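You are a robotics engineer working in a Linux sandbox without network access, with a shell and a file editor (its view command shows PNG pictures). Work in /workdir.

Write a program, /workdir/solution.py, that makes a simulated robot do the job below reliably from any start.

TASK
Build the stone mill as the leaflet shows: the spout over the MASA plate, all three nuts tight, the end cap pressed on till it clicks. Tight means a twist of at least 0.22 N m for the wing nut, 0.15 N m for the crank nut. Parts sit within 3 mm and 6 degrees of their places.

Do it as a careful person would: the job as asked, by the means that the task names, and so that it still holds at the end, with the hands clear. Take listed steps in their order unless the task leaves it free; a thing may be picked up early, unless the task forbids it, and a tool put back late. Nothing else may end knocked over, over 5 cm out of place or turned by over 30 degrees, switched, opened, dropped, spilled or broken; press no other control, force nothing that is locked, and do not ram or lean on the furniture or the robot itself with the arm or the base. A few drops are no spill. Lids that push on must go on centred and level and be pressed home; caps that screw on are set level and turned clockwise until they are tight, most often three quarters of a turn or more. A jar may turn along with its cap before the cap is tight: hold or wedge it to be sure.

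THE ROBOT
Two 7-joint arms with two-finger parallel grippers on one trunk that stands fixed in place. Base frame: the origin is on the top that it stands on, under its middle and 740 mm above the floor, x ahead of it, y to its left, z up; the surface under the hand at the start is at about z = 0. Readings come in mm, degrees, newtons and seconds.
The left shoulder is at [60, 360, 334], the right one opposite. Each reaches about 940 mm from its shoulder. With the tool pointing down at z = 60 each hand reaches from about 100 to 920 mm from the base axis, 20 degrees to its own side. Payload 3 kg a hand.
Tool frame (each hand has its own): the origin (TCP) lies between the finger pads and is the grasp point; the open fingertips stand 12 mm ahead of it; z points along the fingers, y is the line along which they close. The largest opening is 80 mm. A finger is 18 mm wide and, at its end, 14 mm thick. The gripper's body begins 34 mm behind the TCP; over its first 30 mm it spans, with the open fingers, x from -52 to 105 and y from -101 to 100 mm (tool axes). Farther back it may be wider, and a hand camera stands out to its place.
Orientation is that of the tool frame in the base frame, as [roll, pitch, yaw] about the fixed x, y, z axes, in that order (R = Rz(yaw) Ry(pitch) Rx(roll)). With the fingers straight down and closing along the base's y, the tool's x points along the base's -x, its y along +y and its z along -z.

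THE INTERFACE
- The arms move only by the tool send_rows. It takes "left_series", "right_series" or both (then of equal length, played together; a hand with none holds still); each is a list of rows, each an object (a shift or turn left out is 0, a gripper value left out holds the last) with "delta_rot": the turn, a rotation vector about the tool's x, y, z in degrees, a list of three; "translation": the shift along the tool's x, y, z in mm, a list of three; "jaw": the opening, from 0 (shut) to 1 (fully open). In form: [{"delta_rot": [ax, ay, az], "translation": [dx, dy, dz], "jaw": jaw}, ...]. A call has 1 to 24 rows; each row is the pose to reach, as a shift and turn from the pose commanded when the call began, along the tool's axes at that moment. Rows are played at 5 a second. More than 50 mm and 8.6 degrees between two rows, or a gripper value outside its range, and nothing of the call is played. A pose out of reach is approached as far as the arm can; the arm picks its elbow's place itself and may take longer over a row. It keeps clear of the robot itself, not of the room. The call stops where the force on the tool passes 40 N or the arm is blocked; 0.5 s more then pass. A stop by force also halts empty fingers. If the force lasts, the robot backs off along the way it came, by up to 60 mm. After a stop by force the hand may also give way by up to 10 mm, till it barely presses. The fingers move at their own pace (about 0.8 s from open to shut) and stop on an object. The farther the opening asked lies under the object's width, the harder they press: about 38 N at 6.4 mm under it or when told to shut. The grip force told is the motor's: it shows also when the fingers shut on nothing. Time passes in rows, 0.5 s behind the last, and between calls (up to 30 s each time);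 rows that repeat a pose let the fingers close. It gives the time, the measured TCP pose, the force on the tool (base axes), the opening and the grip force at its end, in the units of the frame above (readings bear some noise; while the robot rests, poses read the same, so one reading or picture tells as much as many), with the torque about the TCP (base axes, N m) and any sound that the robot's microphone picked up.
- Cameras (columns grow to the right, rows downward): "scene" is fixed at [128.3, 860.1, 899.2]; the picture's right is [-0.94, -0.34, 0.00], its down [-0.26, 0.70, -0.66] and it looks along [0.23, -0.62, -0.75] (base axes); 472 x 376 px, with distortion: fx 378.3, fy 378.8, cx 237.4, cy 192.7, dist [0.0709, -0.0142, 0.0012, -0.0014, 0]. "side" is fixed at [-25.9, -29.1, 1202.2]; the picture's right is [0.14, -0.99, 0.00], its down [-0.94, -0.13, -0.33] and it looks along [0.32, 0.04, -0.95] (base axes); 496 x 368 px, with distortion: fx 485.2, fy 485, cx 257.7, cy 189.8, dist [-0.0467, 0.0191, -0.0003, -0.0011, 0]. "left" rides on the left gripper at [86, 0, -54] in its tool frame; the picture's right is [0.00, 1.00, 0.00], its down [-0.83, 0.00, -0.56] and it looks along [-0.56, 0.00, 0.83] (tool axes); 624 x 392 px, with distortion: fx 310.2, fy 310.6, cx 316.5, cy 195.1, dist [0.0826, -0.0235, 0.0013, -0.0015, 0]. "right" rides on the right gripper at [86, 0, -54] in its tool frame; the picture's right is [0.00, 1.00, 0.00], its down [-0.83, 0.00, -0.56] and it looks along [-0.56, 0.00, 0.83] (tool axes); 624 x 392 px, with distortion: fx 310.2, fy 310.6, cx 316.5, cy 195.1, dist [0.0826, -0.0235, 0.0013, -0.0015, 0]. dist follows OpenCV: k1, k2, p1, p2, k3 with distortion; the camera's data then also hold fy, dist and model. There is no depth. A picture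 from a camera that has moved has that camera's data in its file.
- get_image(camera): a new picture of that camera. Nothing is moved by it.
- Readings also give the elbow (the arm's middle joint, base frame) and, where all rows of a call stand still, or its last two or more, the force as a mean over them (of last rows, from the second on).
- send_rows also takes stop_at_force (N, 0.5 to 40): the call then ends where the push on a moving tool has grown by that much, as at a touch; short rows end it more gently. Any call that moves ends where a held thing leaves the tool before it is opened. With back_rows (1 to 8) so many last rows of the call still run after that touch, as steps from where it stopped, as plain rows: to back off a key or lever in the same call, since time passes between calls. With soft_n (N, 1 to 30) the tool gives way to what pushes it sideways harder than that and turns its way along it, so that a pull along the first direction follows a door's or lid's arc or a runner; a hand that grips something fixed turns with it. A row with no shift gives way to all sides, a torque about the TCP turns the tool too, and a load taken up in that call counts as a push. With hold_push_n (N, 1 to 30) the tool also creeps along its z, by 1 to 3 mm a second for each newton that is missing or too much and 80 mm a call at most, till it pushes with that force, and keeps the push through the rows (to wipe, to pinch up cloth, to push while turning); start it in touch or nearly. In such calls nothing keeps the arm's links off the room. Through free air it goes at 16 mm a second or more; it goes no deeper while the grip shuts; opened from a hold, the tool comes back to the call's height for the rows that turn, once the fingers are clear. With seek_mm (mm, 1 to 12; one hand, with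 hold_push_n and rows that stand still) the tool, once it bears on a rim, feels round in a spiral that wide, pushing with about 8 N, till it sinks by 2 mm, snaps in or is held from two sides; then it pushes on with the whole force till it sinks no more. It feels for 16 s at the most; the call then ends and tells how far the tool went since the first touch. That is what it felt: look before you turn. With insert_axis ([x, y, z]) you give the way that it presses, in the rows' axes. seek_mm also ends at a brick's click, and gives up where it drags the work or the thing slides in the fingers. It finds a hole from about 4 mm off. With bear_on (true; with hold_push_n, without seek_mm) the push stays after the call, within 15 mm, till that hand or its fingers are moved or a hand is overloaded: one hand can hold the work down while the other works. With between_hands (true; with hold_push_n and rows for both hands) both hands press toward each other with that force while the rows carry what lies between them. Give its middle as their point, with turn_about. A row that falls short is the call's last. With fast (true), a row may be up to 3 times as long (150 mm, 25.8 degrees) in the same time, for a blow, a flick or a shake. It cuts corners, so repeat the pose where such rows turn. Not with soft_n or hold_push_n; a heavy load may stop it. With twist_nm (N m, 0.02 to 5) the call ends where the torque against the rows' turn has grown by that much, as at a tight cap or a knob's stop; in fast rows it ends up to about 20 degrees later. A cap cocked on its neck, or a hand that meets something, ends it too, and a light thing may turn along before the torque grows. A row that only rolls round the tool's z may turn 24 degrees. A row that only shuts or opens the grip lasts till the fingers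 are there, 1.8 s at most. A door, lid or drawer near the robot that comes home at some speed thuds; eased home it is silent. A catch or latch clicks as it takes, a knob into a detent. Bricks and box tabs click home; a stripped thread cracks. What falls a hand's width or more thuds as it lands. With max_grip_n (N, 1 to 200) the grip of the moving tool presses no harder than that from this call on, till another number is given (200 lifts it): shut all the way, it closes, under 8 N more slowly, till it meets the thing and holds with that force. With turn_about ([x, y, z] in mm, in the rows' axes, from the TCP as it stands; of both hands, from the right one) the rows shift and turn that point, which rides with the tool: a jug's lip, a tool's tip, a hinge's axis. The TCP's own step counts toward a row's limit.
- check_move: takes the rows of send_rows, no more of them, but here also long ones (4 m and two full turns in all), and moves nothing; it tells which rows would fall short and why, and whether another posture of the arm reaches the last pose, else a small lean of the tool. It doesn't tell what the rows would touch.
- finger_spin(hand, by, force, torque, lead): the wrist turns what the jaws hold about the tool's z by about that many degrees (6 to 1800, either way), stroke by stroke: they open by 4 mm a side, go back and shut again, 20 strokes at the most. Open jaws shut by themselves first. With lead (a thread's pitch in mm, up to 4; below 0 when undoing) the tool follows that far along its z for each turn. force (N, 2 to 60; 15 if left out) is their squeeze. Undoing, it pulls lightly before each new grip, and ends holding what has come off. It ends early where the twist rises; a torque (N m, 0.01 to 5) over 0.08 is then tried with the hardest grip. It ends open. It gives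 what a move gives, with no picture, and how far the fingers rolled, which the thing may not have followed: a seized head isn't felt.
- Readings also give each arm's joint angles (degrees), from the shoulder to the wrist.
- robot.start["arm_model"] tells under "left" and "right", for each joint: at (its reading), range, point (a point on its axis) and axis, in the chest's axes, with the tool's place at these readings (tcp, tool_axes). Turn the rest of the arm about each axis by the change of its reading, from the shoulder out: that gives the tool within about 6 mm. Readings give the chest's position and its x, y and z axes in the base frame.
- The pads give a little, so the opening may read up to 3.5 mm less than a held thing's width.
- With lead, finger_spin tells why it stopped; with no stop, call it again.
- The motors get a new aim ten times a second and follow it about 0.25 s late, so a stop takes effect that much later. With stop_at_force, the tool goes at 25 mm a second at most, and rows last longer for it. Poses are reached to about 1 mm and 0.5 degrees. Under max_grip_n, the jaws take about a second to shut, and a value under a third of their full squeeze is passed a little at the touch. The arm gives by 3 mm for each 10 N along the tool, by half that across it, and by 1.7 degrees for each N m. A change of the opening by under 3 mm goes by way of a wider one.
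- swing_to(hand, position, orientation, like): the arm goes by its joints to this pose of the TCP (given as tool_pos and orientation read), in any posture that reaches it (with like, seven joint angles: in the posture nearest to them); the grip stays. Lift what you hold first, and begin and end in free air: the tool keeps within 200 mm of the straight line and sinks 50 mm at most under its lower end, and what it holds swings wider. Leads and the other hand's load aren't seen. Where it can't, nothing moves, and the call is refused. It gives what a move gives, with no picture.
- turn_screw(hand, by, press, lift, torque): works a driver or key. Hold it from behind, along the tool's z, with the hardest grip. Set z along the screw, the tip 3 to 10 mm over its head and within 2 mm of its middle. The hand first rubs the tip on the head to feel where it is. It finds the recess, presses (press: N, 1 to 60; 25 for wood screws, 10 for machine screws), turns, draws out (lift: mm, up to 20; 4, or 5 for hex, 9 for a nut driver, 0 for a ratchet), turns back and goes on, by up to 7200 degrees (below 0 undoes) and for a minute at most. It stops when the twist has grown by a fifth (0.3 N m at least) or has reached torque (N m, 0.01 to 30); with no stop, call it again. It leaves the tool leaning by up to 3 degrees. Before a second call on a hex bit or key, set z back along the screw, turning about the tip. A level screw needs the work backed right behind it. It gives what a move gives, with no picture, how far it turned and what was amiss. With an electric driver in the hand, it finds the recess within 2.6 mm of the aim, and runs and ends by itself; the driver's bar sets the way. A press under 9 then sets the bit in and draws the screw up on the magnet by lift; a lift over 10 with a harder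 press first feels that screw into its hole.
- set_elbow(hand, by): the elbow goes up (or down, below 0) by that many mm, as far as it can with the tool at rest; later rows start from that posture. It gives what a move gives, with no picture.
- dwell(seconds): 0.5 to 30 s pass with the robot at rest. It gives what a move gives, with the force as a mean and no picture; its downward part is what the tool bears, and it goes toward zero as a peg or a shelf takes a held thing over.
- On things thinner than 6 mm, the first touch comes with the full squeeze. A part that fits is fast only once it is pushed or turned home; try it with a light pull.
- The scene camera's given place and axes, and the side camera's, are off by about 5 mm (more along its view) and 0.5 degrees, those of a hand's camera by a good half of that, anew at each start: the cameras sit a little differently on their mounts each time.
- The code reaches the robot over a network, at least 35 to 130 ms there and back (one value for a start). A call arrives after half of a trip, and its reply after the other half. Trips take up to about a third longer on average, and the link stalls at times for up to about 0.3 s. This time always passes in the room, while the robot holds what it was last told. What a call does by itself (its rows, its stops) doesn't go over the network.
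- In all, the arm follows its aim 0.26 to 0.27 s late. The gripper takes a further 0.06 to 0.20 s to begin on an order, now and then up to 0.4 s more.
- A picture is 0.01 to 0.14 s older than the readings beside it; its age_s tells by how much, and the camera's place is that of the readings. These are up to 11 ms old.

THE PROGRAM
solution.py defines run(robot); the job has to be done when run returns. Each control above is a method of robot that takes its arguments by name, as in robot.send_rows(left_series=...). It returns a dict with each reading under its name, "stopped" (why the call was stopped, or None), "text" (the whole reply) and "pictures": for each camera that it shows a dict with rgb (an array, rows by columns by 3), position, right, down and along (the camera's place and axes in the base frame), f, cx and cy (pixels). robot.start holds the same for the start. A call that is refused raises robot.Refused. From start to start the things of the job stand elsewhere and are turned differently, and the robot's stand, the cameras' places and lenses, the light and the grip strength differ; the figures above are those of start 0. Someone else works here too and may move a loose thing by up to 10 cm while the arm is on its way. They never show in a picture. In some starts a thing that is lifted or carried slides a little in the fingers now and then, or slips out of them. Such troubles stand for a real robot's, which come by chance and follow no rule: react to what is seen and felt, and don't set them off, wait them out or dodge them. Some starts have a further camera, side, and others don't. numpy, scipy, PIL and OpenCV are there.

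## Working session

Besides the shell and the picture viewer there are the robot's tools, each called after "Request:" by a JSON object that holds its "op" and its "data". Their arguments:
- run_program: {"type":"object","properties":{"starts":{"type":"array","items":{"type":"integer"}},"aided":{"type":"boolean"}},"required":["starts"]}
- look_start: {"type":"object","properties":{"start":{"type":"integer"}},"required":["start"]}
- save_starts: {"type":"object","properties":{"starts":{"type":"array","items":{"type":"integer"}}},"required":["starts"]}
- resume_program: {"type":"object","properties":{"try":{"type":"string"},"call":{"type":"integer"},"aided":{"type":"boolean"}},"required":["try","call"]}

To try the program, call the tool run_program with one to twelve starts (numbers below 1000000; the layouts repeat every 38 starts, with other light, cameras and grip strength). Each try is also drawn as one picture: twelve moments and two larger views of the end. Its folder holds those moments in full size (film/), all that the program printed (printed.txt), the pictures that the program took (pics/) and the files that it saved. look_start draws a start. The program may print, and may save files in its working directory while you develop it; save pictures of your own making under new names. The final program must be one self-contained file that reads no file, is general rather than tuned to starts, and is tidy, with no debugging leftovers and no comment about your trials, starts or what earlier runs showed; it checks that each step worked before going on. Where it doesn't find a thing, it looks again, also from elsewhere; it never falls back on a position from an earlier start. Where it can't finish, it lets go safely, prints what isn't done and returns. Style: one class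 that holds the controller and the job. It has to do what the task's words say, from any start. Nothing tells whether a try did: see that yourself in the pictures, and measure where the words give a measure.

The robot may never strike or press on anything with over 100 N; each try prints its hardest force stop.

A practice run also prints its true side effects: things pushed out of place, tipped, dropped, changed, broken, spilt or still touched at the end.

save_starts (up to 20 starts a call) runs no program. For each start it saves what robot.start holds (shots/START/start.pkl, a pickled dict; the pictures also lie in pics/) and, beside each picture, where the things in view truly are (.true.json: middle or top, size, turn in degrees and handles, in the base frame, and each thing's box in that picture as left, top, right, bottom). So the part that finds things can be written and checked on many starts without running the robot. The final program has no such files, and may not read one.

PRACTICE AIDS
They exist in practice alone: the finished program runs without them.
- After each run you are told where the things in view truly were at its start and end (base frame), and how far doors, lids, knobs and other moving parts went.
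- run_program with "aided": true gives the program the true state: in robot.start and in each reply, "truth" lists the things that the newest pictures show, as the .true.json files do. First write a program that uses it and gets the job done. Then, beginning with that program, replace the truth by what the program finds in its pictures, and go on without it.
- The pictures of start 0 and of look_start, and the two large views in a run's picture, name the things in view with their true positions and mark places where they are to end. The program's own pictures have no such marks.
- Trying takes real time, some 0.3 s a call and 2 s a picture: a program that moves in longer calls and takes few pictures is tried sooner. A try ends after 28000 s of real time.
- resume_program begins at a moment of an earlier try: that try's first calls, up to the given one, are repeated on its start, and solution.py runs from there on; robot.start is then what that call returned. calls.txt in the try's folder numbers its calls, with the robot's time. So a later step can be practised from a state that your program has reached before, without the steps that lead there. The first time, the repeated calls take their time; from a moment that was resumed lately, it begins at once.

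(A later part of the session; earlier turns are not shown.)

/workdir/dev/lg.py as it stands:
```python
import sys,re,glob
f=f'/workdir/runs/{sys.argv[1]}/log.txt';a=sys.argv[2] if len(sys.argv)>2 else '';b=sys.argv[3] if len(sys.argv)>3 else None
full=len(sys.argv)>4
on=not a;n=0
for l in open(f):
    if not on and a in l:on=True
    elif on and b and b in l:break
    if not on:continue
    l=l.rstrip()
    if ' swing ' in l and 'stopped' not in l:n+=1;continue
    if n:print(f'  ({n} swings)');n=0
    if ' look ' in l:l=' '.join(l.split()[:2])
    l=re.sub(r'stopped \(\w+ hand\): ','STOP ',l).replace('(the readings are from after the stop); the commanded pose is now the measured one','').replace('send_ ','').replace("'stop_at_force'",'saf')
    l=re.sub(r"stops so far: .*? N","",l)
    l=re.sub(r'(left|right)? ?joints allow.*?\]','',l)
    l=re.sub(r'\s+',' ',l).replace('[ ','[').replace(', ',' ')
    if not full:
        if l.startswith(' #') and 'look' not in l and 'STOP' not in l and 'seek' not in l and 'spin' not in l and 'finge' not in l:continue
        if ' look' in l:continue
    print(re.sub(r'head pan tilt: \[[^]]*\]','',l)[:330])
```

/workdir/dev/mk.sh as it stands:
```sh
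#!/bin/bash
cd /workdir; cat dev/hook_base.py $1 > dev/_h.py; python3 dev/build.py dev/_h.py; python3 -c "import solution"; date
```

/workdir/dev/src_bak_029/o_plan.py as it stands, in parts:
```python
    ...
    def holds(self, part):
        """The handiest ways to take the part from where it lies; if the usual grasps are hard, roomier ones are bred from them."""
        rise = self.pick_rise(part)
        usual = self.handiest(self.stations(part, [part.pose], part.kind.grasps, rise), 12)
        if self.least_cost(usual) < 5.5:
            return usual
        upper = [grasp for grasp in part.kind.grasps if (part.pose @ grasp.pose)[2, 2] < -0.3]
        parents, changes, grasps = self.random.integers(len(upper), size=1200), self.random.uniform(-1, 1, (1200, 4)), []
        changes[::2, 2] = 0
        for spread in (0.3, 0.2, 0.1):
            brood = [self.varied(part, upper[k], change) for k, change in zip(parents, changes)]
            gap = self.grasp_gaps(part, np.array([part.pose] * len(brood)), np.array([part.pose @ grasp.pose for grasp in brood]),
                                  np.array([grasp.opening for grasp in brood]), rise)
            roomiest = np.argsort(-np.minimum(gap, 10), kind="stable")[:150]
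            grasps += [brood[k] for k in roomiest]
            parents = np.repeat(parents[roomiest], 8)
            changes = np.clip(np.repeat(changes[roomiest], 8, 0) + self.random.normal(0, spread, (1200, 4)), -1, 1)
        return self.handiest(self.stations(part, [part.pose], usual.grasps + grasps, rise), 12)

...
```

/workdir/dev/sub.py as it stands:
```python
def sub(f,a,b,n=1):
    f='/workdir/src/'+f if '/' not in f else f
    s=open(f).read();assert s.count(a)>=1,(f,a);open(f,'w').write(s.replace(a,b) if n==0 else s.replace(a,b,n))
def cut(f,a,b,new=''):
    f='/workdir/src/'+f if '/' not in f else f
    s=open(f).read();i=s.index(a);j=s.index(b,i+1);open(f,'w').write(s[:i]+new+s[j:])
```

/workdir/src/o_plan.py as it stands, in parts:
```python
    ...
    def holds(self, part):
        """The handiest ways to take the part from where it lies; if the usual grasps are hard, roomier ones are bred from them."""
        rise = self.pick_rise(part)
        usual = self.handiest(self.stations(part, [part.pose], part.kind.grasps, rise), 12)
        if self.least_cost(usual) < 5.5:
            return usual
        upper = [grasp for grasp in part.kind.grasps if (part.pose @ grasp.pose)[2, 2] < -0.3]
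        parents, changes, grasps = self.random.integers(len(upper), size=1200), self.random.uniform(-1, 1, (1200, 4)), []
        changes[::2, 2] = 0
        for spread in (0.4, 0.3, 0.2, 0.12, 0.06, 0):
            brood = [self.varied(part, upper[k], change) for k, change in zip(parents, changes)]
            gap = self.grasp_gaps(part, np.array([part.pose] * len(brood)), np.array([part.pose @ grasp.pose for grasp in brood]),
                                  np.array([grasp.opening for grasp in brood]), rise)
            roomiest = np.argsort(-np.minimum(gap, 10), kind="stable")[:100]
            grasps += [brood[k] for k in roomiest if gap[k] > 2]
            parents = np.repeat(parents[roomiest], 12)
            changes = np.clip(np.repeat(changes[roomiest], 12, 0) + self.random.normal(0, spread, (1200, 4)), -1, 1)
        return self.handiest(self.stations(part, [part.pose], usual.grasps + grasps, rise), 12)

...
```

View /workdir/runs/031_start69/film.png

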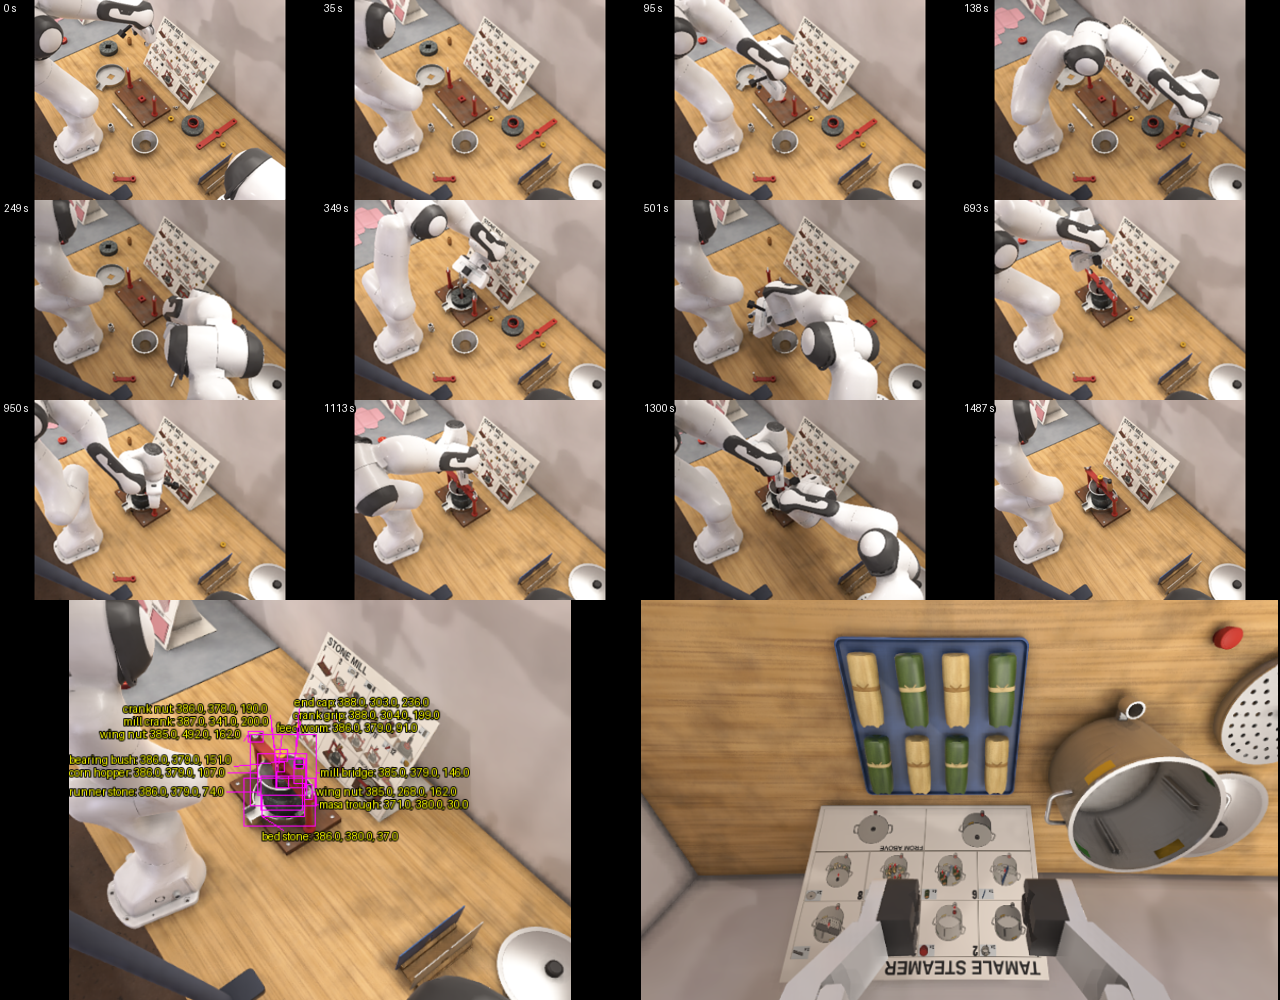

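```bash
cd /workdir; export OMP_NUM_THREADS=1 OPENBLAS_NUM_THREADS=1; cat > /tmp/e4.py <<'EOF'
import sys; sys.path.insert(0,'dev')
from sub import *
sub('o_plan.py','grasps += [brood[k] for k in roomiest if gap[k] > 2]','grasps += [brood[k] for k in roomiest]')
EOF
python3 /tmp/e4.py; dev/mk.sh dev/h13.py; cd dev; python3 t29.py 13; cp -r ../src src_bak_032; df -h /workdir | tail -1; du -sh /workdir/runs
```

```text
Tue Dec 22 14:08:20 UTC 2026
13 [385 480] 121s (12) spindle>l-6(11) | RAKE2 bush>r55(10) secondwl-0(8) cranknu>r-20(6) pair7
/dev/vda        252G  5.4G   76G   7% /
3.7G	/workdir/runs
```

Request:
{"op": "run_program", "data": {"starts": [165,65,71,66,48,58,41,73]}}

```text
start 165: the program ran to its end; ended at 1391 s after 738 calls; force stops 0; side effects: none; picture: runs/032_start165/film.png
truly, at the start (base frame, mm): masa trough middle [229.0, 820.0, 12.0], turned 112.0 degrees; bed stone middle [500.0, 817.0, 15.0], turned 53.0 degrees; mill spindle middle [253.0, 474.0, 6.0], turned 83.0 degrees; runner stone middle [421.0, 275.0, 22.0], turned 14.0 degrees; feed worm middle [174.0, 493.0, 25.0], turned 173.0 degrees; corn hopper middle [175.0, 169.0, 27.0], turned -177.0 degrees; mill bridge middle [668.0, 53.0, 6.0], turned -90.0 degrees; bearing bush middle [191.0, 332.0, 11.0], turned -66.0 degrees; mill crank middle [484.0, 117.0, 37.0], turned -31.0 degrees; crank grip middle [418.0, 679.0, 28.0], turned -69.0 degrees; wing nut middle [173.0, 579.0, 11.0], turned 104.0 degrees; wing nut middle [218.0, 651.0, 11.0], turned -114.0 degrees; crank nut middle [182.0, 270.0, 8.0], turned 70.0 degrees; end cap middle [523.0, 971.0, 8.0], turned -147.0 degrees; narrow divider middle [415.0, -26.0, 48.0], turned 0.0 degrees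; wide divider middle [415.0, -74.0, 48.0], turned 0.0 degrees
truly, at the end (base frame, mm): masa trough middle [370.0, 481.0, 30.0], turned -91.0 degrees; bed stone middle [385.0, 480.0, 37.0], turned 0.0 degrees; mill spindle middle [385.0, 480.0, 99.0], turned -178.0 degrees; runner stone middle [385.0, 480.0, 74.0], turned 96.0 degrees; feed worm middle [385.0, 480.0, 91.0], turned 94.0 degrees; corn hopper middle [385.0, 480.0, 107.0], turned -108.0 degrees; mill bridge middle [384.0, 481.0, 146.0], turned 90.0 degrees; bearing bush middle [384.0, 480.0, 151.0], turned 146.0 degrees; mill crank middle [387.0, 442.0, 200.0], turned -86.0 degrees; crank grip middle [390.0, 404.0, 200.0], turned -100.0 degrees; wing nut middle [385.0, 368.0, 162.0], turned 97.0 degrees; wing nut middle [385.0, 592.0, 162.0], turned 36.0 degrees; crank nut middle [384.0, 479.0, 190.0], turned 157.0 degrees; end cap middle [390.0, 405.0, 236.0], turned -53.0 degrees
The mill is built.
t 1391.3 cpu 210

start 65: the program ran to its end; ended at 1380 s after 739 calls; force stops 0; side effects: none; picture: runs/032_start65/film.png
truly, at the start (base frame, mm): masa trough middle [162.0, 664.0, 12.0], turned 123.0 degrees; bed stone middle [523.0, 776.0, 15.0], turned -157.0 degrees; mill spindle middle [225.0, 421.0, 6.0], turned 83.0 degrees; runner stone middle [554.0, 100.0, 22.0], turned -84.0 degrees; feed worm middle [94.0, 164.0, 25.0], turned -78.0 degrees; corn hopper middle [403.0, 151.0, 27.0], turned -93.0 degrees; mill bridge middle [458.0, -39.0, 6.0], turned 4.0 degrees; bearing bush middle [230.0, 93.0, 11.0], turned 107.0 degrees; mill crank middle [202.0, 229.0, 37.0], turned 65.0 degrees; crank grip middle [427.0, 667.0, 28.0], turned -102.0 degrees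; wing nut middle [409.0, 598.0, 11.0], turned 156.0 degrees; wing nut middle [339.0, 597.0, 11.0], turned 172.0 degrees; crank nut middle [296.0, 192.0, 8.0], turned 127.0 degrees; end cap middle [472.0, 553.0, 8.0], turned -18.0 degrees; stone mill leaflet middle [617.0, 439.0, 133.0], turned -88.0 degrees; narrow divider middle [415.0, -126.0, 48.0], turned 0.0 degrees
truly, at the end (base frame, mm): masa trough middle [371.0, 381.0, 30.0], turned -91.0 degrees; bed stone middle [385.0, 380.0, 37.0], turned 180.0 degrees; mill spindle middle [384.0, 379.0, 99.0], turned -179.0 degrees; runner stone middle [385.0, 380.0, 74.0], turned 4.0 degrees; feed worm middle [385.0, 380.0, 91.0], turned 2.0 degrees; corn hopper middle [385.0, 379.0, 107.0], turned -68.0 degrees; mill bridge middle [384.0, 380.0, 146.0], turned -90.0 degrees; bearing bush middle [384.0, 379.0, 151.0], turned -56.0 degrees; mill crank middle [385.0, 342.0, 200.0], turned -90.0 degrees; crank grip middle [385.0, 303.0, 199.0], turned -146.0 degrees; wing nut middle [385.0, 492.0, 162.0], turned 96.0 degrees; wing nut middle [385.0, 268.0, 162.0], turned -159.0 degrees; crank nut middle [384.0, 379.0, 190.0], turned -21.0 degrees; end cap middle [385.0, 304.0, 236.0], turned -49.0 degrees
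truly, parts that move: pink mailer right inner wall turns from 90 (shut) to 0 (open) degrees: -0 at the start, -0 to -0 on the way, -0 at the end
560s the bridge is not where it was
The mill is built.
t 1379.8 cpu 170

start 71: the program ran to its end; ended at 1361 s after 707 calls; force stops 1, the hardest at 40 N; side effects: none; picture: runs/032_start71/film.png
truly, at the start (base frame, mm): masa trough middle [359.0, 375.0, 12.0], turned -84.0 degrees; bed stone middle [597.0, 396.0, 15.0], turned -32.0 degrees; mill spindle middle [272.0, 82.0, 6.0], turned 89.0 degrees; runner stone middle [476.0, -214.0, 22.0], turned -79.0 degrees; feed worm middle [250.0, -49.0, 25.0], turned 168.0 degrees; corn hopper middle [239.0, -256.0, 27.0], turned -24.0 degrees; mill bridge middle [605.0, -294.0, 6.0], turned -78.0 degrees; bearing bush middle [350.0, -236.0, 11.0], turned 20.0 degrees; mill crank middle [100.0, 122.0, 37.0], turned 168.0 degrees; crank grip middle [376.0, 528.0, 28.0], turned 175.0 degrees; wing nut middle [203.0, 104.0, 11.0], turned -115.0 degrees; wing nut middle [452.0, 548.0, 11.0], turned 2.0 degrees; crank nut middle [488.0, -328.0, 8.0], turned -94.0 degrees; end cap middle [171.0, 396.0, 8.0], turned 149.0 degrees; stone mill leaflet middle [630.0, 90.0, 133.0], turned -94.0 degrees
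truly, at the end (base frame, mm): masa trough middle [371.0, 79.0, 30.0], turned -90.0 degrees; bed stone middle [386.0, 79.0, 37.0], turned -90.0 degrees; mill spindle middle [385.0, 79.0, 99.0], turned 15.0 degrees; runner stone middle [385.0, 80.0, 74.0], turned -71.0 degrees; feed worm middle [385.0, 79.0, 91.0], turned 17.0 degrees; corn hopper middle [385.0, 80.0, 107.0], turned -56.0 degrees; mill bridge middle [384.0, 80.0, 146.0], turned -90.0 degrees; bearing bush middle [385.0, 79.0, 151.0], turned 15.0 degrees; mill crank middle [395.0, 42.0, 200.0], turned -74.0 degrees; crank grip middle [405.0, 6.0, 199.0], turned 101.0 degrees; wing nut middle [385.0, -32.0, 162.0], turned -128.0 degrees; wing nut middle [385.0, 192.0, 162.0], turned -69.0 degrees; crank nut middle [385.0, 78.0, 190.0], turned 171.0 degrees; end cap middle [406.0, 6.0, 235.0], turned 161.0 degrees
308s the spindle is not where it was
The mill is built.
t 1361.2 cpu 198

start 66: the program ran to its end; ended at 1487 s after 765 calls; force stops 0; side effects: none; picture: runs/032_start66/film.png
truly, at the start (base frame, mm): masa trough middle [364.0, 493.0, 12.0], turned -4.0 degrees; bed stone middle [584.0, 510.0, 15.0], turned -20.0 degrees; mill spindle middle [262.0, 149.0, 6.0], turned 91.0 degrees; runner stone middle [520.0, -104.0, 22.0], turned -84.0 degrees; feed worm middle [168.0, 100.0, 25.0], turned 137.0 degrees; corn hopper middle [153.0, -135.0, 27.0], turned 34.0 degrees; mill bridge middle [482.0, -250.0, 6.0], turned -172.0 degrees; bearing bush middle [186.0, 165.0, 11.0], turned 116.0 degrees; mill crank middle [154.0, 256.0, 37.0], turned -106.0 degrees; crank grip middle [308.0, 340.0, 28.0], turned -55.0 degrees; wing nut middle [220.0, 332.0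, 11.0], turned 169.0 degrees; wing nut middle [432.0, 645.0, 11.0], turned 88.0 degrees; crank nut middle [488.0, 6.0, 8.0], turned -37.0 degrees; end cap middle [188.0, 390.0, 8.0], turned -61.0 degrees; stone mill leaflet middle [635.0, 208.0, 133.0], turned -91.0 degrees; narrow divider middle [415.0, -326.0, 48.0], turned 0.0 degrees
truly, at the end (base frame, mm): masa trough middle [370.0, 180.0, 30.0], turned -91.0 degrees; bed stone middle [386.0, 181.0, 37.0], turned -90.0 degrees; mill spindle middle [385.0, 179.0, 99.0], turned -171.0 degrees; runner stone middle [385.0, 180.0, 74.0], turned 12.0 degrees; feed worm middle [386.0, 180.0, 91.0], turned -170.0 degrees; corn hopper middle [386.0, 179.0, 107.0], turned 47.0 degrees; mill bridge middle [385.0, 180.0, 146.0], turned 90.0 degrees; bearing bush middle [385.0, 179.0, 151.0], turned -173.0 degrees; mill crank middle [392.0, 142.0, 200.0], turned -80.0 degrees; crank grip middle [398.0, 106.0, 199.0], turned 130.0 degrees; wing nut middle [385.0, 292.0, 162.0], turned 110.0 degrees; wing nut middle [385.0, 68.0, 162.0], turned -129.0 degrees; crank nut middle [385.0, 178.0, 190.0], turned 170.0 degrees; end cap middle [399.0, 105.0, 236.0], turned -97.0 degrees
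558s the bridge slipped out of the fingers
The mill is built.
t 1486.5 cpu 255

start 48: the program ran to its end; ended at 1280 s after 690 calls; force stops 0; side effects: none; picture: runs/032_start48/film.png
truly, at the start (base frame, mm): masa trough middle [328.0, 176.0, 12.0], turned -68.0 degrees; bed stone middle [621.0, 220.0, 15.0], turned 88.0 degrees; mill spindle middle [262.0, -119.0, 6.0], turned 89.0 degrees; runner stone middle [421.0, -334.0, 22.0], turned -66.0 degrees; feed worm middle [509.0, -63.0, 25.0], turned 145.0 degrees; corn hopper middle [390.0, -500.0, 27.0], turned -154.0 degrees; mill bridge middle [649.0, -576.0, 6.0], turned 108.0 degrees; bearing bush middle [82.0, -121.0, 11.0], turned -75.0 degrees; mill crank middle [158.0, -491.0, 37.0], turned 162.0 degrees; crank grip middle [384.0, 32.0, 28.0], turned -64.0 degrees; wing nut middle [221.0, -222.0, 11.0], turned 82.0 degrees; wing nut middle [141.0, -82.0, 11.0], turned 98.0 degrees; crank nut middle [545.0, -497.0, 8.0], turned 4.0 degrees; end cap middle [86.0, 71.0, 8.0], turned -8.0 degrees; narrow divider middle [415.0, -626.0, 48.0], turned 0.0 degrees; stone mill leaflet middle [643.0, -158.0, 133.0], turned -90.0 degrees
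truly, at the end (base frame, mm): masa trough middle [370.0, -120.0, 30.0], turned -90.0 degrees; bed stone middle [385.0, -119.0, 37.0], turned 0.0 degrees; mill spindle middle [384.0, -119.0, 99.0], turned -176.0 degrees; runner stone middle [384.0, -119.0, 74.0], turned -81.0 degrees; feed worm middle [384.0, -119.0, 91.0], turned 6.0 degrees; corn hopper middle [384.0, -119.0, 107.0], turned -110.0 degrees; mill bridge middle [385.0, -119.0, 146.0], turned 90.0 degrees; bearing bush middle [384.0, -118.0, 151.0], turned -93.0 degrees; mill crank middle [380.0, -81.0, 200.0], turned 96.0 degrees; crank grip middle [376.0, -44.0, 199.0], turned -88.0 degrees; wing nut middle [385.0, -8.0, 162.0], turned -69.0 degrees; wing nut middle [385.0, -232.0, 162.0], turned 37.0 degrees; crank nut middle [384.0, -118.0, 190.0], turned -21.0 degrees; end cap middle [376.0, -43.0, 236.0], turned -77.0 degrees
truly, parts that move: pink mailer right lid wing turns from 90 (shut) to 0 (open) degrees: 0 at the start, 0 to 0 on the way, 0 at the end; pink mailer tuck flap turns from 90 (shut) to 0 (open) degrees: -0 at the start, -0 to -0 on the way, -0 at the end
The mill is built.
t 1280.1 cpu 128

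start 58: the program ran to its end; ended at 1288 s after 685 calls; force stops 0; side effects: none; picture: runs/032_start58/film.png
truly, at the start (base frame, mm): masa trough middle [276.0, 457.0, 12.0], turned -81.0 degrees; bed stone middle [631.0, 548.0, 15.0], turned -96.0 degrees; mill spindle middle [213.0, 73.0, 6.0], turned 60.0 degrees; runner stone middle [610.0, -152.0, 22.0], turned -174.0 degrees; feed worm middle [501.0, -58.0, 25.0], turned -98.0 degrees; corn hopper middle [215.0, -276.0, 27.0], turned -57.0 degrees; mill bridge middle [558.0, -281.0, 6.0], turned -2.0 degrees; bearing bush middle [291.0, -146.0, 11.0], turned 172.0 degrees; mill crank middle [334.0, -84.0, 37.0], turned 175.0 degrees; crank grip middle [536.0, 468.0, 28.0], turned 108.0 degrees; wing nut middle [480.0, 335.0, 11.0], turned 178.0 degrees; wing nut middle [499.0, 399.0, 11.0], turned -125.0 degrees; crank nut middle [501.0, -159.0, 8.0], turned -14.0 degrees; end cap middle [449.0, 297.0, 8.0], turned -70.0 degrees; stone mill leaflet middle [643.0, 167.0, 133.0], turned -92.0 degrees
truly, at the end (base frame, mm): masa trough middle [371.0, 130.0, 30.0], turned -90.0 degrees; bed stone middle [386.0, 131.0, 37.0], turned 90.0 degrees; mill spindle middle [385.0, 130.0, 99.0], turned -179.0 degrees; runner stone middle [385.0, 130.0, 74.0], turned -86.0 degrees; feed worm middle [386.0, 130.0, 91.0], turned 2.0 degrees; corn hopper middle [386.0, 131.0, 107.0], turned -121.0 degrees; mill bridge middle [385.0, 130.0, 146.0], turned 90.0 degrees; bearing bush middle [385.0, 130.0, 151.0], turned -136.0 degrees; mill crank middle [386.0, 92.0, 200.0], turned -89.0 degrees; crank grip middle [387.0, 54.0, 199.0], turned 62.0 degrees; wing nut middle [385.0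, 242.0, 162.0], turned 96.0 degrees; wing nut middle [385.0, 18.0, 162.0], turned -114.0 degrees; crank nut middle [385.0, 129.0, 190.0], turned -108.0 degrees; end cap middle [386.0, 54.0, 236.0], turned -144.0 degrees
487s the bridge slipped out of the fingers
The mill is built.
t 1287.7 cpu 131

start 41: the program ran to its end; ended at 3332 s after 1750 calls; force stops 1, the hardest at 45 N; side effects: none; picture: runs/032_start41/film.png
truly, at the start (base frame, mm): masa trough middle [187.0, 648.0, 12.0], turned -32.0 degrees; bed stone middle [516.0, 682.0, 15.0], turned 118.0 degrees; mill spindle middle [263.0, 374.0, 6.0], turned 89.0 degrees; runner stone middle [504.0, 96.0, 22.0], turned -81.0 degrees; feed worm middle [209.0, 289.0, 25.0], turned 152.0 degrees; corn hopper middle [152.0, -16.0, 27.0], turned 144.0 degrees; mill bridge middle [505.0, -47.0, 6.0], turned 174.0 degrees; bearing bush middle [350.0, 95.0, 11.0], turned 111.0 degrees; mill crank middle [241.0, 204.0, 37.0], turned 90.0 degrees; crank grip middle [510.0, 841.0, 28.0], turned -151.0 degrees; wing nut middle [415.0, 842.0, 11.0], turned -63.0 degrees; wing nut middle [505.0, 394.0, 11.0], turned -121.0 degrees; crank nut middle [171.0, 215.0, 8.0], turned 69.0 degrees; end cap middle [632.0, 661.0, 8.0], turned -40.0 degrees; narrow divider middle [415.0, -126.0, 48.0], turned 0.0 degrees; wide divider middle [415.0, -174.0, 48.0], turned 0.0 degrees
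truly, at the end (base frame, mm): masa trough middle [371.0, 380.0, 30.0], turned -88.0 degrees; bed stone middle [385.0, 380.0, 37.0], turned 91.0 degrees; mill spindle middle [385.0, 380.0, 99.0], turned -143.0 degrees; runner stone middle [385.0, 380.0, 74.0], turned 31.0 degrees; feed worm middle [385.0, 380.0, 91.0], turned 123.0 degrees; corn hopper middle [385.0, 380.0, 107.0], turned -121.0 degrees; mill bridge middle [384.0, 380.0, 146.0], turned -90.0 degrees; bearing bush middle [385.0, 380.0, 151.0], turned -116.0 degrees; mill crank middle [410.0, 348.0, 198.0], turned -53.0 degrees; crank grip middle [433.0, 318.0, 195.0], turned 129.0 degrees; wing nut middle [385.0, 492.0, 162.0], turned -174.0 degrees; wing nut middle [385.0, 268.0, 162.0], turned -38.0 degrees; crank nut middle [386.0, 379.0, 191.0], turned -77.0 degrees; end cap middle [434.0, 317.0, 231.0], turned -127.0 degrees
truly, parts that move: pink mailer right lid wing turns from 90 (shut) to 0 (open) degrees: 0 at the start, 0 to 0 on the way, 0 at the end
865s the second wing nut slipped out of the fingers
1105s the crank nut slipped out of the fingers
1257s the crank nut slipped out of the fingers
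1393s the crank nut would not go down
1495s the crank nut would not go down
1551s the crank nut went past its seat
1650s the crank nut would not go down
1694s the crank nut went past its seat
2052s the crank nut would not get tight
2311s the crank nut would not get tight
2568s the crank nut would not get tight
2826s the crank nut would not get tight
Going on, although the crank nut would not get tight.
3177s the grip would not go down
3180s the left arm was stopped on its way: stopped (left hand): the force on the tool passed its limit at 45 N (the readings are from after the stop); the commanded pose is now the measured one
3266s the end cap slipped out of the fingers
Not done: crank nut
t 3331.8 cpu 273

start 73: the program ran to its end; ended at 1514 s after 760 calls; force stops 0; side effects: none; picture: runs/032_start73/film.png
truly, at the start (base frame, mm): masa trough middle [247.0, 316.0, 12.0], turned -178.0 degrees; bed stone middle [503.0, 276.0, 15.0], turned 86.0 degrees; mill spindle middle [198.0, 14.0, 6.0], turned 88.0 degrees; runner stone middle [437.0, -344.0, 22.0], turned -87.0 degrees; feed worm middle [64.0, -191.0, 25.0], turned 169.0 degrees; corn hopper middle [273.0, -350.0, 27.0], turned -104.0 degrees; mill bridge middle [522.0, -450.0, 6.0], turned 1.0 degrees; bearing bush middle [398.0, -251.0, 11.0], turned 130.0 degrees; mill crank middle [115.0, -56.0, 37.0], turned 94.0 degrees; crank grip middle [423.0, 429.0, 28.0], turned -130.0 degrees; wing nut middle [120.0, 60.0, 11.0], turned 105.0 degrees; wing nut middle [343.0, 156.0, 11.0], turned 72.0 degrees; crank nut middle [546.0, -371.0, 8.0], turned -101.0 degrees; end cap middle [459.0, -157.0, 8.0], turned -28.0 degrees; stone mill leaflet middle [588.0, -66.0,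 133.0], turned -90.0 degrees
truly, at the end (base frame, mm): masa trough middle [320.0, -69.0, 30.0], turned -91.0 degrees; bed stone middle [335.0, -70.0, 37.0], turned -1.0 degrees; runner stone middle [335.0, -70.0, 74.0], turned -3.0 degrees; feed worm middle [335.0, -70.0, 91.0], turned 85.0 degrees; corn hopper middle [334.0, -70.0, 107.0], turned -63.0 degrees; mill bridge middle [334.0, -70.0, 146.0], turned 90.0 degrees; bearing bush middle [334.0, -70.0, 151.0], turned 140.0 degrees; mill crank middle [338.0, -32.0, 200.0], turned 84.0 degrees; crank grip middle [342.0, 5.0, 199.0], turned 145.0 degrees; wing nut middle [335.0, -182.0, 162.0], turned 155.0 degrees; wing nut middle [335.0, 42.0, 162.0], turned -114.0 degrees; crank nut middle [335.0, -69.0, 190.0], turned -164.0 degrees; end cap middle [342.0, 6.0, 236.0], turned -123.0 degrees; steaming rack middle [305.0, -755.0, 29.0], turned -90.0 degrees
372s the spindle slipped out of the fingers
398s the spindle is not where it was
The mill is built.
t 1513.9 cpu 182
```

```bash
cd /workdir; python3 dev/lg.py 032_start41 "PART crank nut" "PART grip" | cut -c1-200 | grep -v "^ felt [1-9]\|drift\|swings" | head -150
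```

```text
PART crank nut
 plan crank nut right False 6.59 [0.0 0.0 19.35 15.69 -15.69 89.0]
 confirm [-1.53 0.41 0.0 -0.0 -0.0 0.34] 0.69
 confirm [-0.11 0.13 -0.12 0.0 0.0 0.0] 0.44
 grasp [-0.33 0.03 0.02 -0.06 0.1 -0.03] 0.59 25.0
 #592 1104.7 swing r like[47.6 30.7 5.7 131.4 5.3 -1.8 -13.3] q[48.8 30.7 5.2 131.2 9.8 -1.6 -17.2] -> [410.2 104.4 59.0] [-179.9 19.9 -119.8] F[-0.2 -0.9 0.9] M[0.02 -0.02 0.0] o0.0 g20.8 STOP the he
CHECKPOINT trouble2 592
 TROUBLE the crank nut slipped out of the fingers
 attitude [(np.float64(0.36) 0) (np.float64(0.18) 90) (np.float64(0.53) 180)]
INSPECT crank nut True 0.6 (array([370.7 145. ]) np.float64(105.3))
 righting crank nut left True 1.84 [370.73 144.69 17.58 31.17 40.86 -70.0] [364.02 147.83 16.39 31.29 -18.07 116.78]
 confirm [-0.25 0.13 -0.0 0.0 -0.0 0.0] 0.58
 confirm [-0.12 0.05 -0.08 -0.0 -0.0 -0.0] 0.52
 grasp [-0.76 0.09 -0.16 0.12 -0.12 0.06] 0.56 24.6
 slid [0.02 -0.06 0.07 0.01 0.0 0.01] 0.62 0.62 0.56
 attitude [(np.float64(0.22) 0) (np.float64(0.54) 90) (np.float64(0.12) 180)]
INSPECT crank nut True 0.6 (array([364.6 145.9]) np.float64(-62.5))
 righting crank nut left False 2.31 [359.1 155.42 16.03 6.28 10.88 -59.79] [412.6 78.29 15.11 -15.69 4.2 149.29]
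 confirm [-0.0 0.13 -0.2 0.19 -0.0 0.0] 0.65
 confirm [0.06 -0.09 0.05 0.12 -0.0 0.0] 0.52
 grasp [0.74 -0.09 0.61 0.11 -0.15 -0.16] 0.49 24.8
 slid [0.02 0.03 -0.01 -0.01 0.02 0.02] 0.52 0.52 0.49
 attitude [(np.float64(0.13) 0) (np.float64(0.49) 90) (np.float64(0.12) 180)]
INSPECT crank nut True 0.55 (array([401.9 83.5]) np.float64(160.1))
 righting crank nut left True 1.59 [413.95 76.52 17.23 39.0 -10.45 145.56] [412.35 128.43 16.22 12.56 46.87 -28.21]
 confirm [-0.0 0.42 -0.25 0.01 -0.0 -0.0] 0.59
 confirm [-0.1 0.02 0.09 0.09 -0.0 -0.0] 0.4
 grasp [-0.44 0.26 0.72 -0.07 0.28 -0.07] 0.41 24.7
CHECKPOINT trouble3 696
 TROUBLE the crank nut slipped out of the fingers
 attitude [(np.float64(0.6) 0) (np.float64(0.46) 90) (np.float64(0.55) 180)]
INSPECT crank nut True 0.58 (array([399.8 224.4]) np.float64(0.7))
 plan crank nut left False 11.58 [0.0 0.0 19.26 42.89 42.89 -82.39]
 confirm [-3.72 -0.32 -0.0 0.0 -0.0 0.0] 0.6
 confirm [-0.18 0.02 -0.37 0.0 -0.0 0.0] 0.3
 grasp [-0.25 0.2 -1.19 0.14 0.23 -0.05] 0.43 24.9
 slid [-0.01 0.0 -0.02 0.0 -0.01 -0.0] 0.38 0.38 0.43
 confirm [0.6 0.22 -0.0 0.0 0.0 0.0] 0.58
 plan crank nut left True 3.86 [0.0 0.0 17.0 -0.0 -0.0 -105.0]
 confirm [0.95 2.23 -0.0 -0.0 0.0 0.01] 0.4
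 confirm [-0.18 0.04 -0.44 0.0 -0.0 0.0] 0.25
 grasp [2.16 0.02 -0.36 -0.01 0.0 -0.1] 0.34 24.9
 slid [-0.03 -0.01 -0.02 -0.0 -0.03 -0.0] 0.37 0.37 0.34
 mate [0.04 -0.12 163.72 1.06 -0.87 101.46] 0.42
 slid [0.01 -0.02 0.02 0.0 -0.03 -0.0] 0.37 0.37 0.34
 mate [0.07 -0.13 163.73 0.58 -0.43 101.13] 0.39
 felt 0 4.68 [0.0 0.0 0.0] [-0.4 0.2 1.2]
 felt 0 4.58 [0.0 0.0 0.0] [-0.5 -1.1 3.6]
 slid [0.01 -0.01 0.02 -0.0 -0.01 -0.0] 0.37 0.37 0.34
 slid [0.0 -0.01 0.01 -0.0 0.0 -0.0] 0.39 0.39 0.34
 slid [0.0 0.0 -0.0 -0.0 0.0 0.0] 0.38 0.38 0.34
 slid [-0.02 -0.0 -0.01 -0.0 0.0 -0.0] 0.37 0.37 0.34
 slid [-0.0 -0.01 -0.01 -0.0 0.01 -0.0] 0.35 0.35 0.34
CHECKPOINT trouble4 774
 TROUBLE the crank nut would not go down
 slid [-0.06 0.01 -0.06 -0.01 -0.0 0.0] 0.36 0.36 0.34
 confirm [-0.82 -1.28 0.0 0.0 -0.0 -0.0] 0.35
 plan crank nut left True 3.72 [0.0 0.0 17.0 -0.0 -0.0 -105.0]
 confirm [-0.14 -0.12 -0.0 -0.0 -0.0 0.02] 0.39
 confirm [-0.03 -0.16 -0.5 0.0 -0.0 0.0] 0.18
 grasp [1.92 -0.09 -0.19 0.03 -0.06 -0.09] 0.36 24.9
 slid [-0.01 0.01 -0.02 -0.01 -0.03 0.0] 0.38 0.38 0.36
 mate [0.36 0.1 163.71 3.85 -0.33 101.72] 0.52
 slid [-0.01 0.01 -0.0 -0.01 -0.03 0.0] 0.36 0.36 0.36
 mate [0.24 0.06 163.71 3.95 -2.1 102.14] 0.59
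 felt 0 4.99 [0.0 0.0 0.0] [-1.0 0.1 3.6]
 slid [-0.01 0.01 -0.01 -0.01 -0.04 0.0] 0.39 0.39 0.36
 slid [-0.01 0.02 -0.01 -0.01 -0.02 0.0] 0.42 0.42 0.36
 slid [-0.05 -0.01 -0.04 0.0 0.04 -0.0] 0.39 0.39 0.36
 slid [-0.04 0.0 -0.04 0.0 0.04 0.0] 0.38 0.38 0.36
 slid [-0.02 0.01 -0.02 -0.0 0.03 0.0] 0.37 0.37 0.36
CHECKPOINT trouble5 826
 TROUBLE the crank nut would not go down
 slid [-0.01 0.0 -0.01 0.0 0.02 0.0] 0.36 0.36 0.36
 confirm [-0.16 -0.95 0.0 0.0 -0.0 -0.0] 0.37
 plan crank nut left True 3.93 [0.0 0.0 17.0 -0.0 -0.0 -105.0]
 confirm [0.03 -0.23 -0.0 -0.0 -0.0 0.09] 0.38
 confirm [0.36 0.3 -0.31 0.0 0.0 -0.0] 0.25
 grasp [1.67 -0.02 -0.19 -0.01 0.0 -0.12] 0.36 24.9
 slid [-0.0 0.0 0.01 -0.01 -0.02 0.0] 0.34 0.34 0.36
 mate [-0.05 0.02 163.67 3.57 -2.18 101.4] 0.47
 slid [-0.0 0.0 -0.0 -0.0 -0.02 0.0] 0.34 0.34 0.36
 mate [0.08 -0.04 163.66 3.69 -2.37 101.39] 0.46
 felt 0 5.02 [0.0 0.0 0.0] [0.2 -0.1 3.2]
 slid [0.01 0.02 0.03 -0.0 -0.0 0.0] 0.34 0.34 0.36
 felt 0 -3.97 [2.29 0.46 0.0] [-0.4 -0.1 -0.5]
 felt 0 -6.47 [2.29 0.46 0.0] [0.0 0.1 1.4]
CHECKPOINT trouble6 865
 TROUBLE the crank nut went past its seat
 slid [-0.03 -0.01 -0.04 -0.01 -0.03 -0.0] 0.36 0.36 0.36
 confirm [-1.38 -1.63 0.0 0.0 -0.0 0.01] 0.34
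 plan crank nut left True 4.09 [0.0 0.0 17.0 -0.0 -0.0 -105.0]
 confirm [-0.06 -0.19 -0.0 0.0 -0.0 -0.05] 0.37
 confirm [-0.04 0.62 -0.6 -0.0 -0.0 0.01] 0.32
 grasp [1.01 0.24 -0.04 -0.07 -0.23 -0.28] 0.33 25.0
 slid [-0.02 -0.01 -0.02 0.0 -0.02 -0.0] 0.34 0.34 0.33
 mate [-0.22 -0.34 163.73 3.85 -3.07 102.32] 0.49
 slid [0.0 -0.01 0.01 0.0 -0.01 -0.0] 0.35 0.35 0.33
 mate [-0.24 -0.15 163.74 3.39 -2.96 102.58] 0.43
 felt 0 4.12 [0.0 0.0 0.0] [0.1 -0.5 3.9]
 slid [0.02 0.0 0.03 -0.0 0.0 -0.0] 0.33 0.33 0.33
 slid [0.02 -0.02 0.02 -0.0 0.01 -0.0] 0.34 0.34 0.33
 slid [-0.02 -0.01 -0.01 -0.0 0.0 -0.0] 0.33 0.33 0.33
 slid [-0.0 0.0 0.0 -0.0 0.01 0.0] 0.33 0.33 0.33
 slid [0.02 -0.01 0.02 -0.0 0.02 -0.0] 0.33 0.33 0.33
CHECKPOINT trouble7 913
 TROUBLE the crank nut would not go down
 slid [-0.06 -0.01 -0.07 -0.0 -0.01 -0.0] 0.32 0.32 0.33
 confirm [-0.47 -2.04 0.0 0.0 -0.0 -0.09] 0.39
 plan crank nut left True 5.16 [0.0 0.0 17.0 -0.0 -0.0 -90.0]
 confirm [-0.66 -0.24 -0.0 -0.0 -0.0 0.12] 0.4
 confirm [0.13 0.52 -0.73 -0.0 0.0 -0.01] 0.3
 grasp [2.13 0.06 -0.42 -0.09 -0.03 0.23] 0.36 25.2
 slid [-0.04 -0.02 -0.05 -0.0 -0.02 -0.0] 0.34 0.34 0.36
 mate [0.05 -0.02 163.7 0.4 0.21 101.79] 0.31
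 slid [-0.01 -0.01 -0.01 -0.01 -0.01 -0.0] 0.36 0.36 0.36
 mate [0.15 0.03 163.69 0.64 0.73 101.72] 0.29
 felt 0 4.71 [0.0 0.0 0.0] [-0.2 -0.8 2.6]
 felt 0 -2.09 [0.0 0.0 0.0] [-0.1 1.4 -0.3]
 felt 0 -4.69 [0.0 0.0 0.0] [0.5 1.1 -0.5]
CHECKPOINT trouble8 944
 TROUBLE the crank nut went past its seat
 slid [0.29 0.01 -0.8 0.0 -0.08 0.0] 0.31 0.39 0.36
 confirm [0.35 -0.22 -0.0 -0.0 0.0 -0.01] 0.34
 plan crank nut left True 5.52 [0.0 0.0 17.0 -0.0 -0.0 -90.0]
 confirm [-0.3 -0.25 -0.0 -0.0 -0.0 -0.23] 0.38
 confirm [-0.07 0.44 -0.71 -0.0 -0.0 -0.0] 0.25
 grasp [1.22 -0.21 -0.22 0.14 0.11 0.1] 0.26 25.3
 slid [0.04 0.01 0.06 0.0 -0.03 0.0] 0.34 0.34 0.26
 mate [-0.27 -0.2 163.71 -0.29 -2.57 100.73] 0.38
 slid [0.01 0.01 0.03 0.0 -0.01 0.0] 0.37 0.37 0.26
 mate [-0.27 -0.11 163.71 0.23 -2.83 101.15] 0.35
 felt 0 4.27 [0.0 0.0 0.0] [0.1 0.3 2.9]
 slid [0.02 -0.0 0.02 0.0 0.0 -0.0] 0.35 0.35 0.26
 slid [-0.01 0.01 -0.01 0.0 -0.01 0.0] 0.36 0.36 0.26
 slid [0.0 0.0 0.0 0.0 -0.01 0.0] 0.35 0.35 0.26
 felt 0 -1.63 [0.49 -1.03 0.0] [-0.1 -0.3 0.5]
 seated at [1.32 -1.7 187.37 -0.06 -0.05 -151.23]
 stroke 69.68 70.1 0.15 [1.22 -1.9 187.17] [-0.02 0.06 0.0] [-2.0 -4.1 0.1] 25.3 None
 stroke 82.38 82.8 0.15 [0.95 -1.82 186.94] [0.03 0.09 -0.03] [-5.4 1.6 4.5] 24.6 None
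 stroke 80.78 81.0 0.15 [0.65 -1.85 186.72] [-0.05 0.03 0.0] [-5.9 -0.5 4.8] 24.6 None
 stroke 79.28 79.6 0.15 [0.36 -1.9 186.5] [-0.04 0.07 0.0] [-5.8 -1.1 5.6] 24.8 None
 crank [0.04 0.01 163.69 -0.2 0.28 90.36] 101.18 90.34 0.63 [0.16 0.18 0.12 0.1 0.05 0.04 0.05 0.02 0.06 0.02 0.1 0.07 0.14 0.13 0.04 0.04 0.1 0.1 0.12 0.58 0.63 0.62 0.59 0.14 0.13 0.08 0.04 0.09 0.0
 pair {'hand': 'left' 'helper': 'right' 'grasp': namespace(pose=array([[1. -0. -0. 0.],
 [-0. -1. 0. 0.],
 [-0. 0. -1. 17.],
 [0. 0. 0. 1.]]) width=26 opening=37 offset=0.0 cost=0.0 exact=True) 'pose': array([[-0.  -1.  0.  385.2],
 [1.  -0.  0.  379.8],
 [0.  0.  1.  182.3],
 [0.  0.  0.  1. ]]) 'pick_joints': array([38.4 -44.8 -44.6 162.2 -35.5 58.5 -65.9]) 'fork': namespace(pose=array([[-0.5 0.  0.9 -75.5],
```

```bash
cd /workdir; grep -n "passed its limit" -B8 -A8 runs/032_start71/log.txt | cut -c1-330
```

```text
225-  #160 look left spindle-come_down
226-    confirm [-0.0, 0.17, -2.58, 0.02, -0.0, 0.0] 0.56
227-  #161 307.8 send_ l n12 [17.1 -0.9 51.3][-0.1 -0.   0.1] {'stop_at_force': 6} -> [163.0, -69.0, 21.8] [180.0, 22.0, -90.2] F[-0.8, 0.4, -0.7] M[0.02, -0.03, -0.02] o22.5 g0.1  
228-  #162 look left spindle-come_down
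229-    confirm [-0.33, 0.02, 0.15, 0.0, -0.0, 0.0] 0.02
230-CHECKPOINT trouble1 162
231-    TROUBLE the spindle is not where it was
232-  #163 310.7 send_ l n10 [-17.2  -1.  -44.4][ 0.1  0.  -0.1] {'stop_at_force': 20} -> [164.5, -68.7, 69.1] [-180.0, 21.9, -90.2] F[-0.2, 0.1, 0.0] M[-0.01, 0.01, -0.02] o22.5 g0.2  
233:  #164 312.5 swing l like[  33.9   11.4    5.6  127.8   -7.3   57.  -167.4] q[  56.1   17.2    6.7  130.8   -8.8   51.7 -177.8] -> [280.5, -44.4, 106.1] [-176.3, 19.5, -66.6] F[-3.8, -2.6, -2.3] M[0.17, -0.06, -0.29] o22.5 g0.0 stopped (left hand): the force on the tool passed its limit at 40 N (the readings are from after t
234-  #165 314.1 swing l like[  67.     1.8    3.   141.4  -20.7   41.8 -142.8] q[  62.9    1.8    7.   141.4  -20.8   41.9 -142.6] -> [241.7, -65.4, 178.1] [-166.3, -2.0, -49.0] F[0.1, 0.3, 0.6] M[-0.01, -0.02, 0.0] o22.5 g0.1  stops so far: 1, the hardest at 40 N
235-  #166 315.8 swing l like[  77.9  -13.6   -0.7  152.   -32.5   31.8 -107.8] q[  75.5  -13.6    1.7  152.1  -31.9   31.6 -108.2] -> [177.6, -72.9, 242.4] [-178.1, -21.4, -31.7] F[-0.2, 0.6, -0.9] M[0.01, 0.0, -0.01] o22.5 g0.0  stops so far: 1, the hardest at 40 N
236-  #167 316.6 swing l like[  78.8  -14.9   -1.   152.9  -33.5   31.  -104.9] q[  75.5  -14.9    2.3  153.   -32.    30.6 -106.2] -> [170.9, -73.0, 247.3] [-179.9, -22.2, -30.2] F[0.4, 0.5, 0.1] M[0.01, 0.05, 0.03] o22.5 g0.1  stops so far: 1, the hardest at 40 N
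237-  #168 look left spindle-look_from_above
238-  #169 319.1 swing l like[  73.7    4.5    2.9  145.8  -23.9   13.3 -140.9] q[  77.6    4.5   -0.8  145.8  -23.3   13.2 -141.4] -> [161.7, -139.5, 174.9] [180.0, -18.3, -60.1] F[-0.1, -0.1, 0.0] M[-0.04, 0.03, -0.02] o22.5 g0.0  stops so far: 1, the hardest at 40 N
239-  #170 look left spindle-look_from_above
240-INSPECT spindle True 0.52 (array([159. , -39.1]), np.float64(-15.8))
241-    plan spindle left True 7.88 [-7.0, 0.0, 108.0, -127.28, 0.0, 127.28]
```

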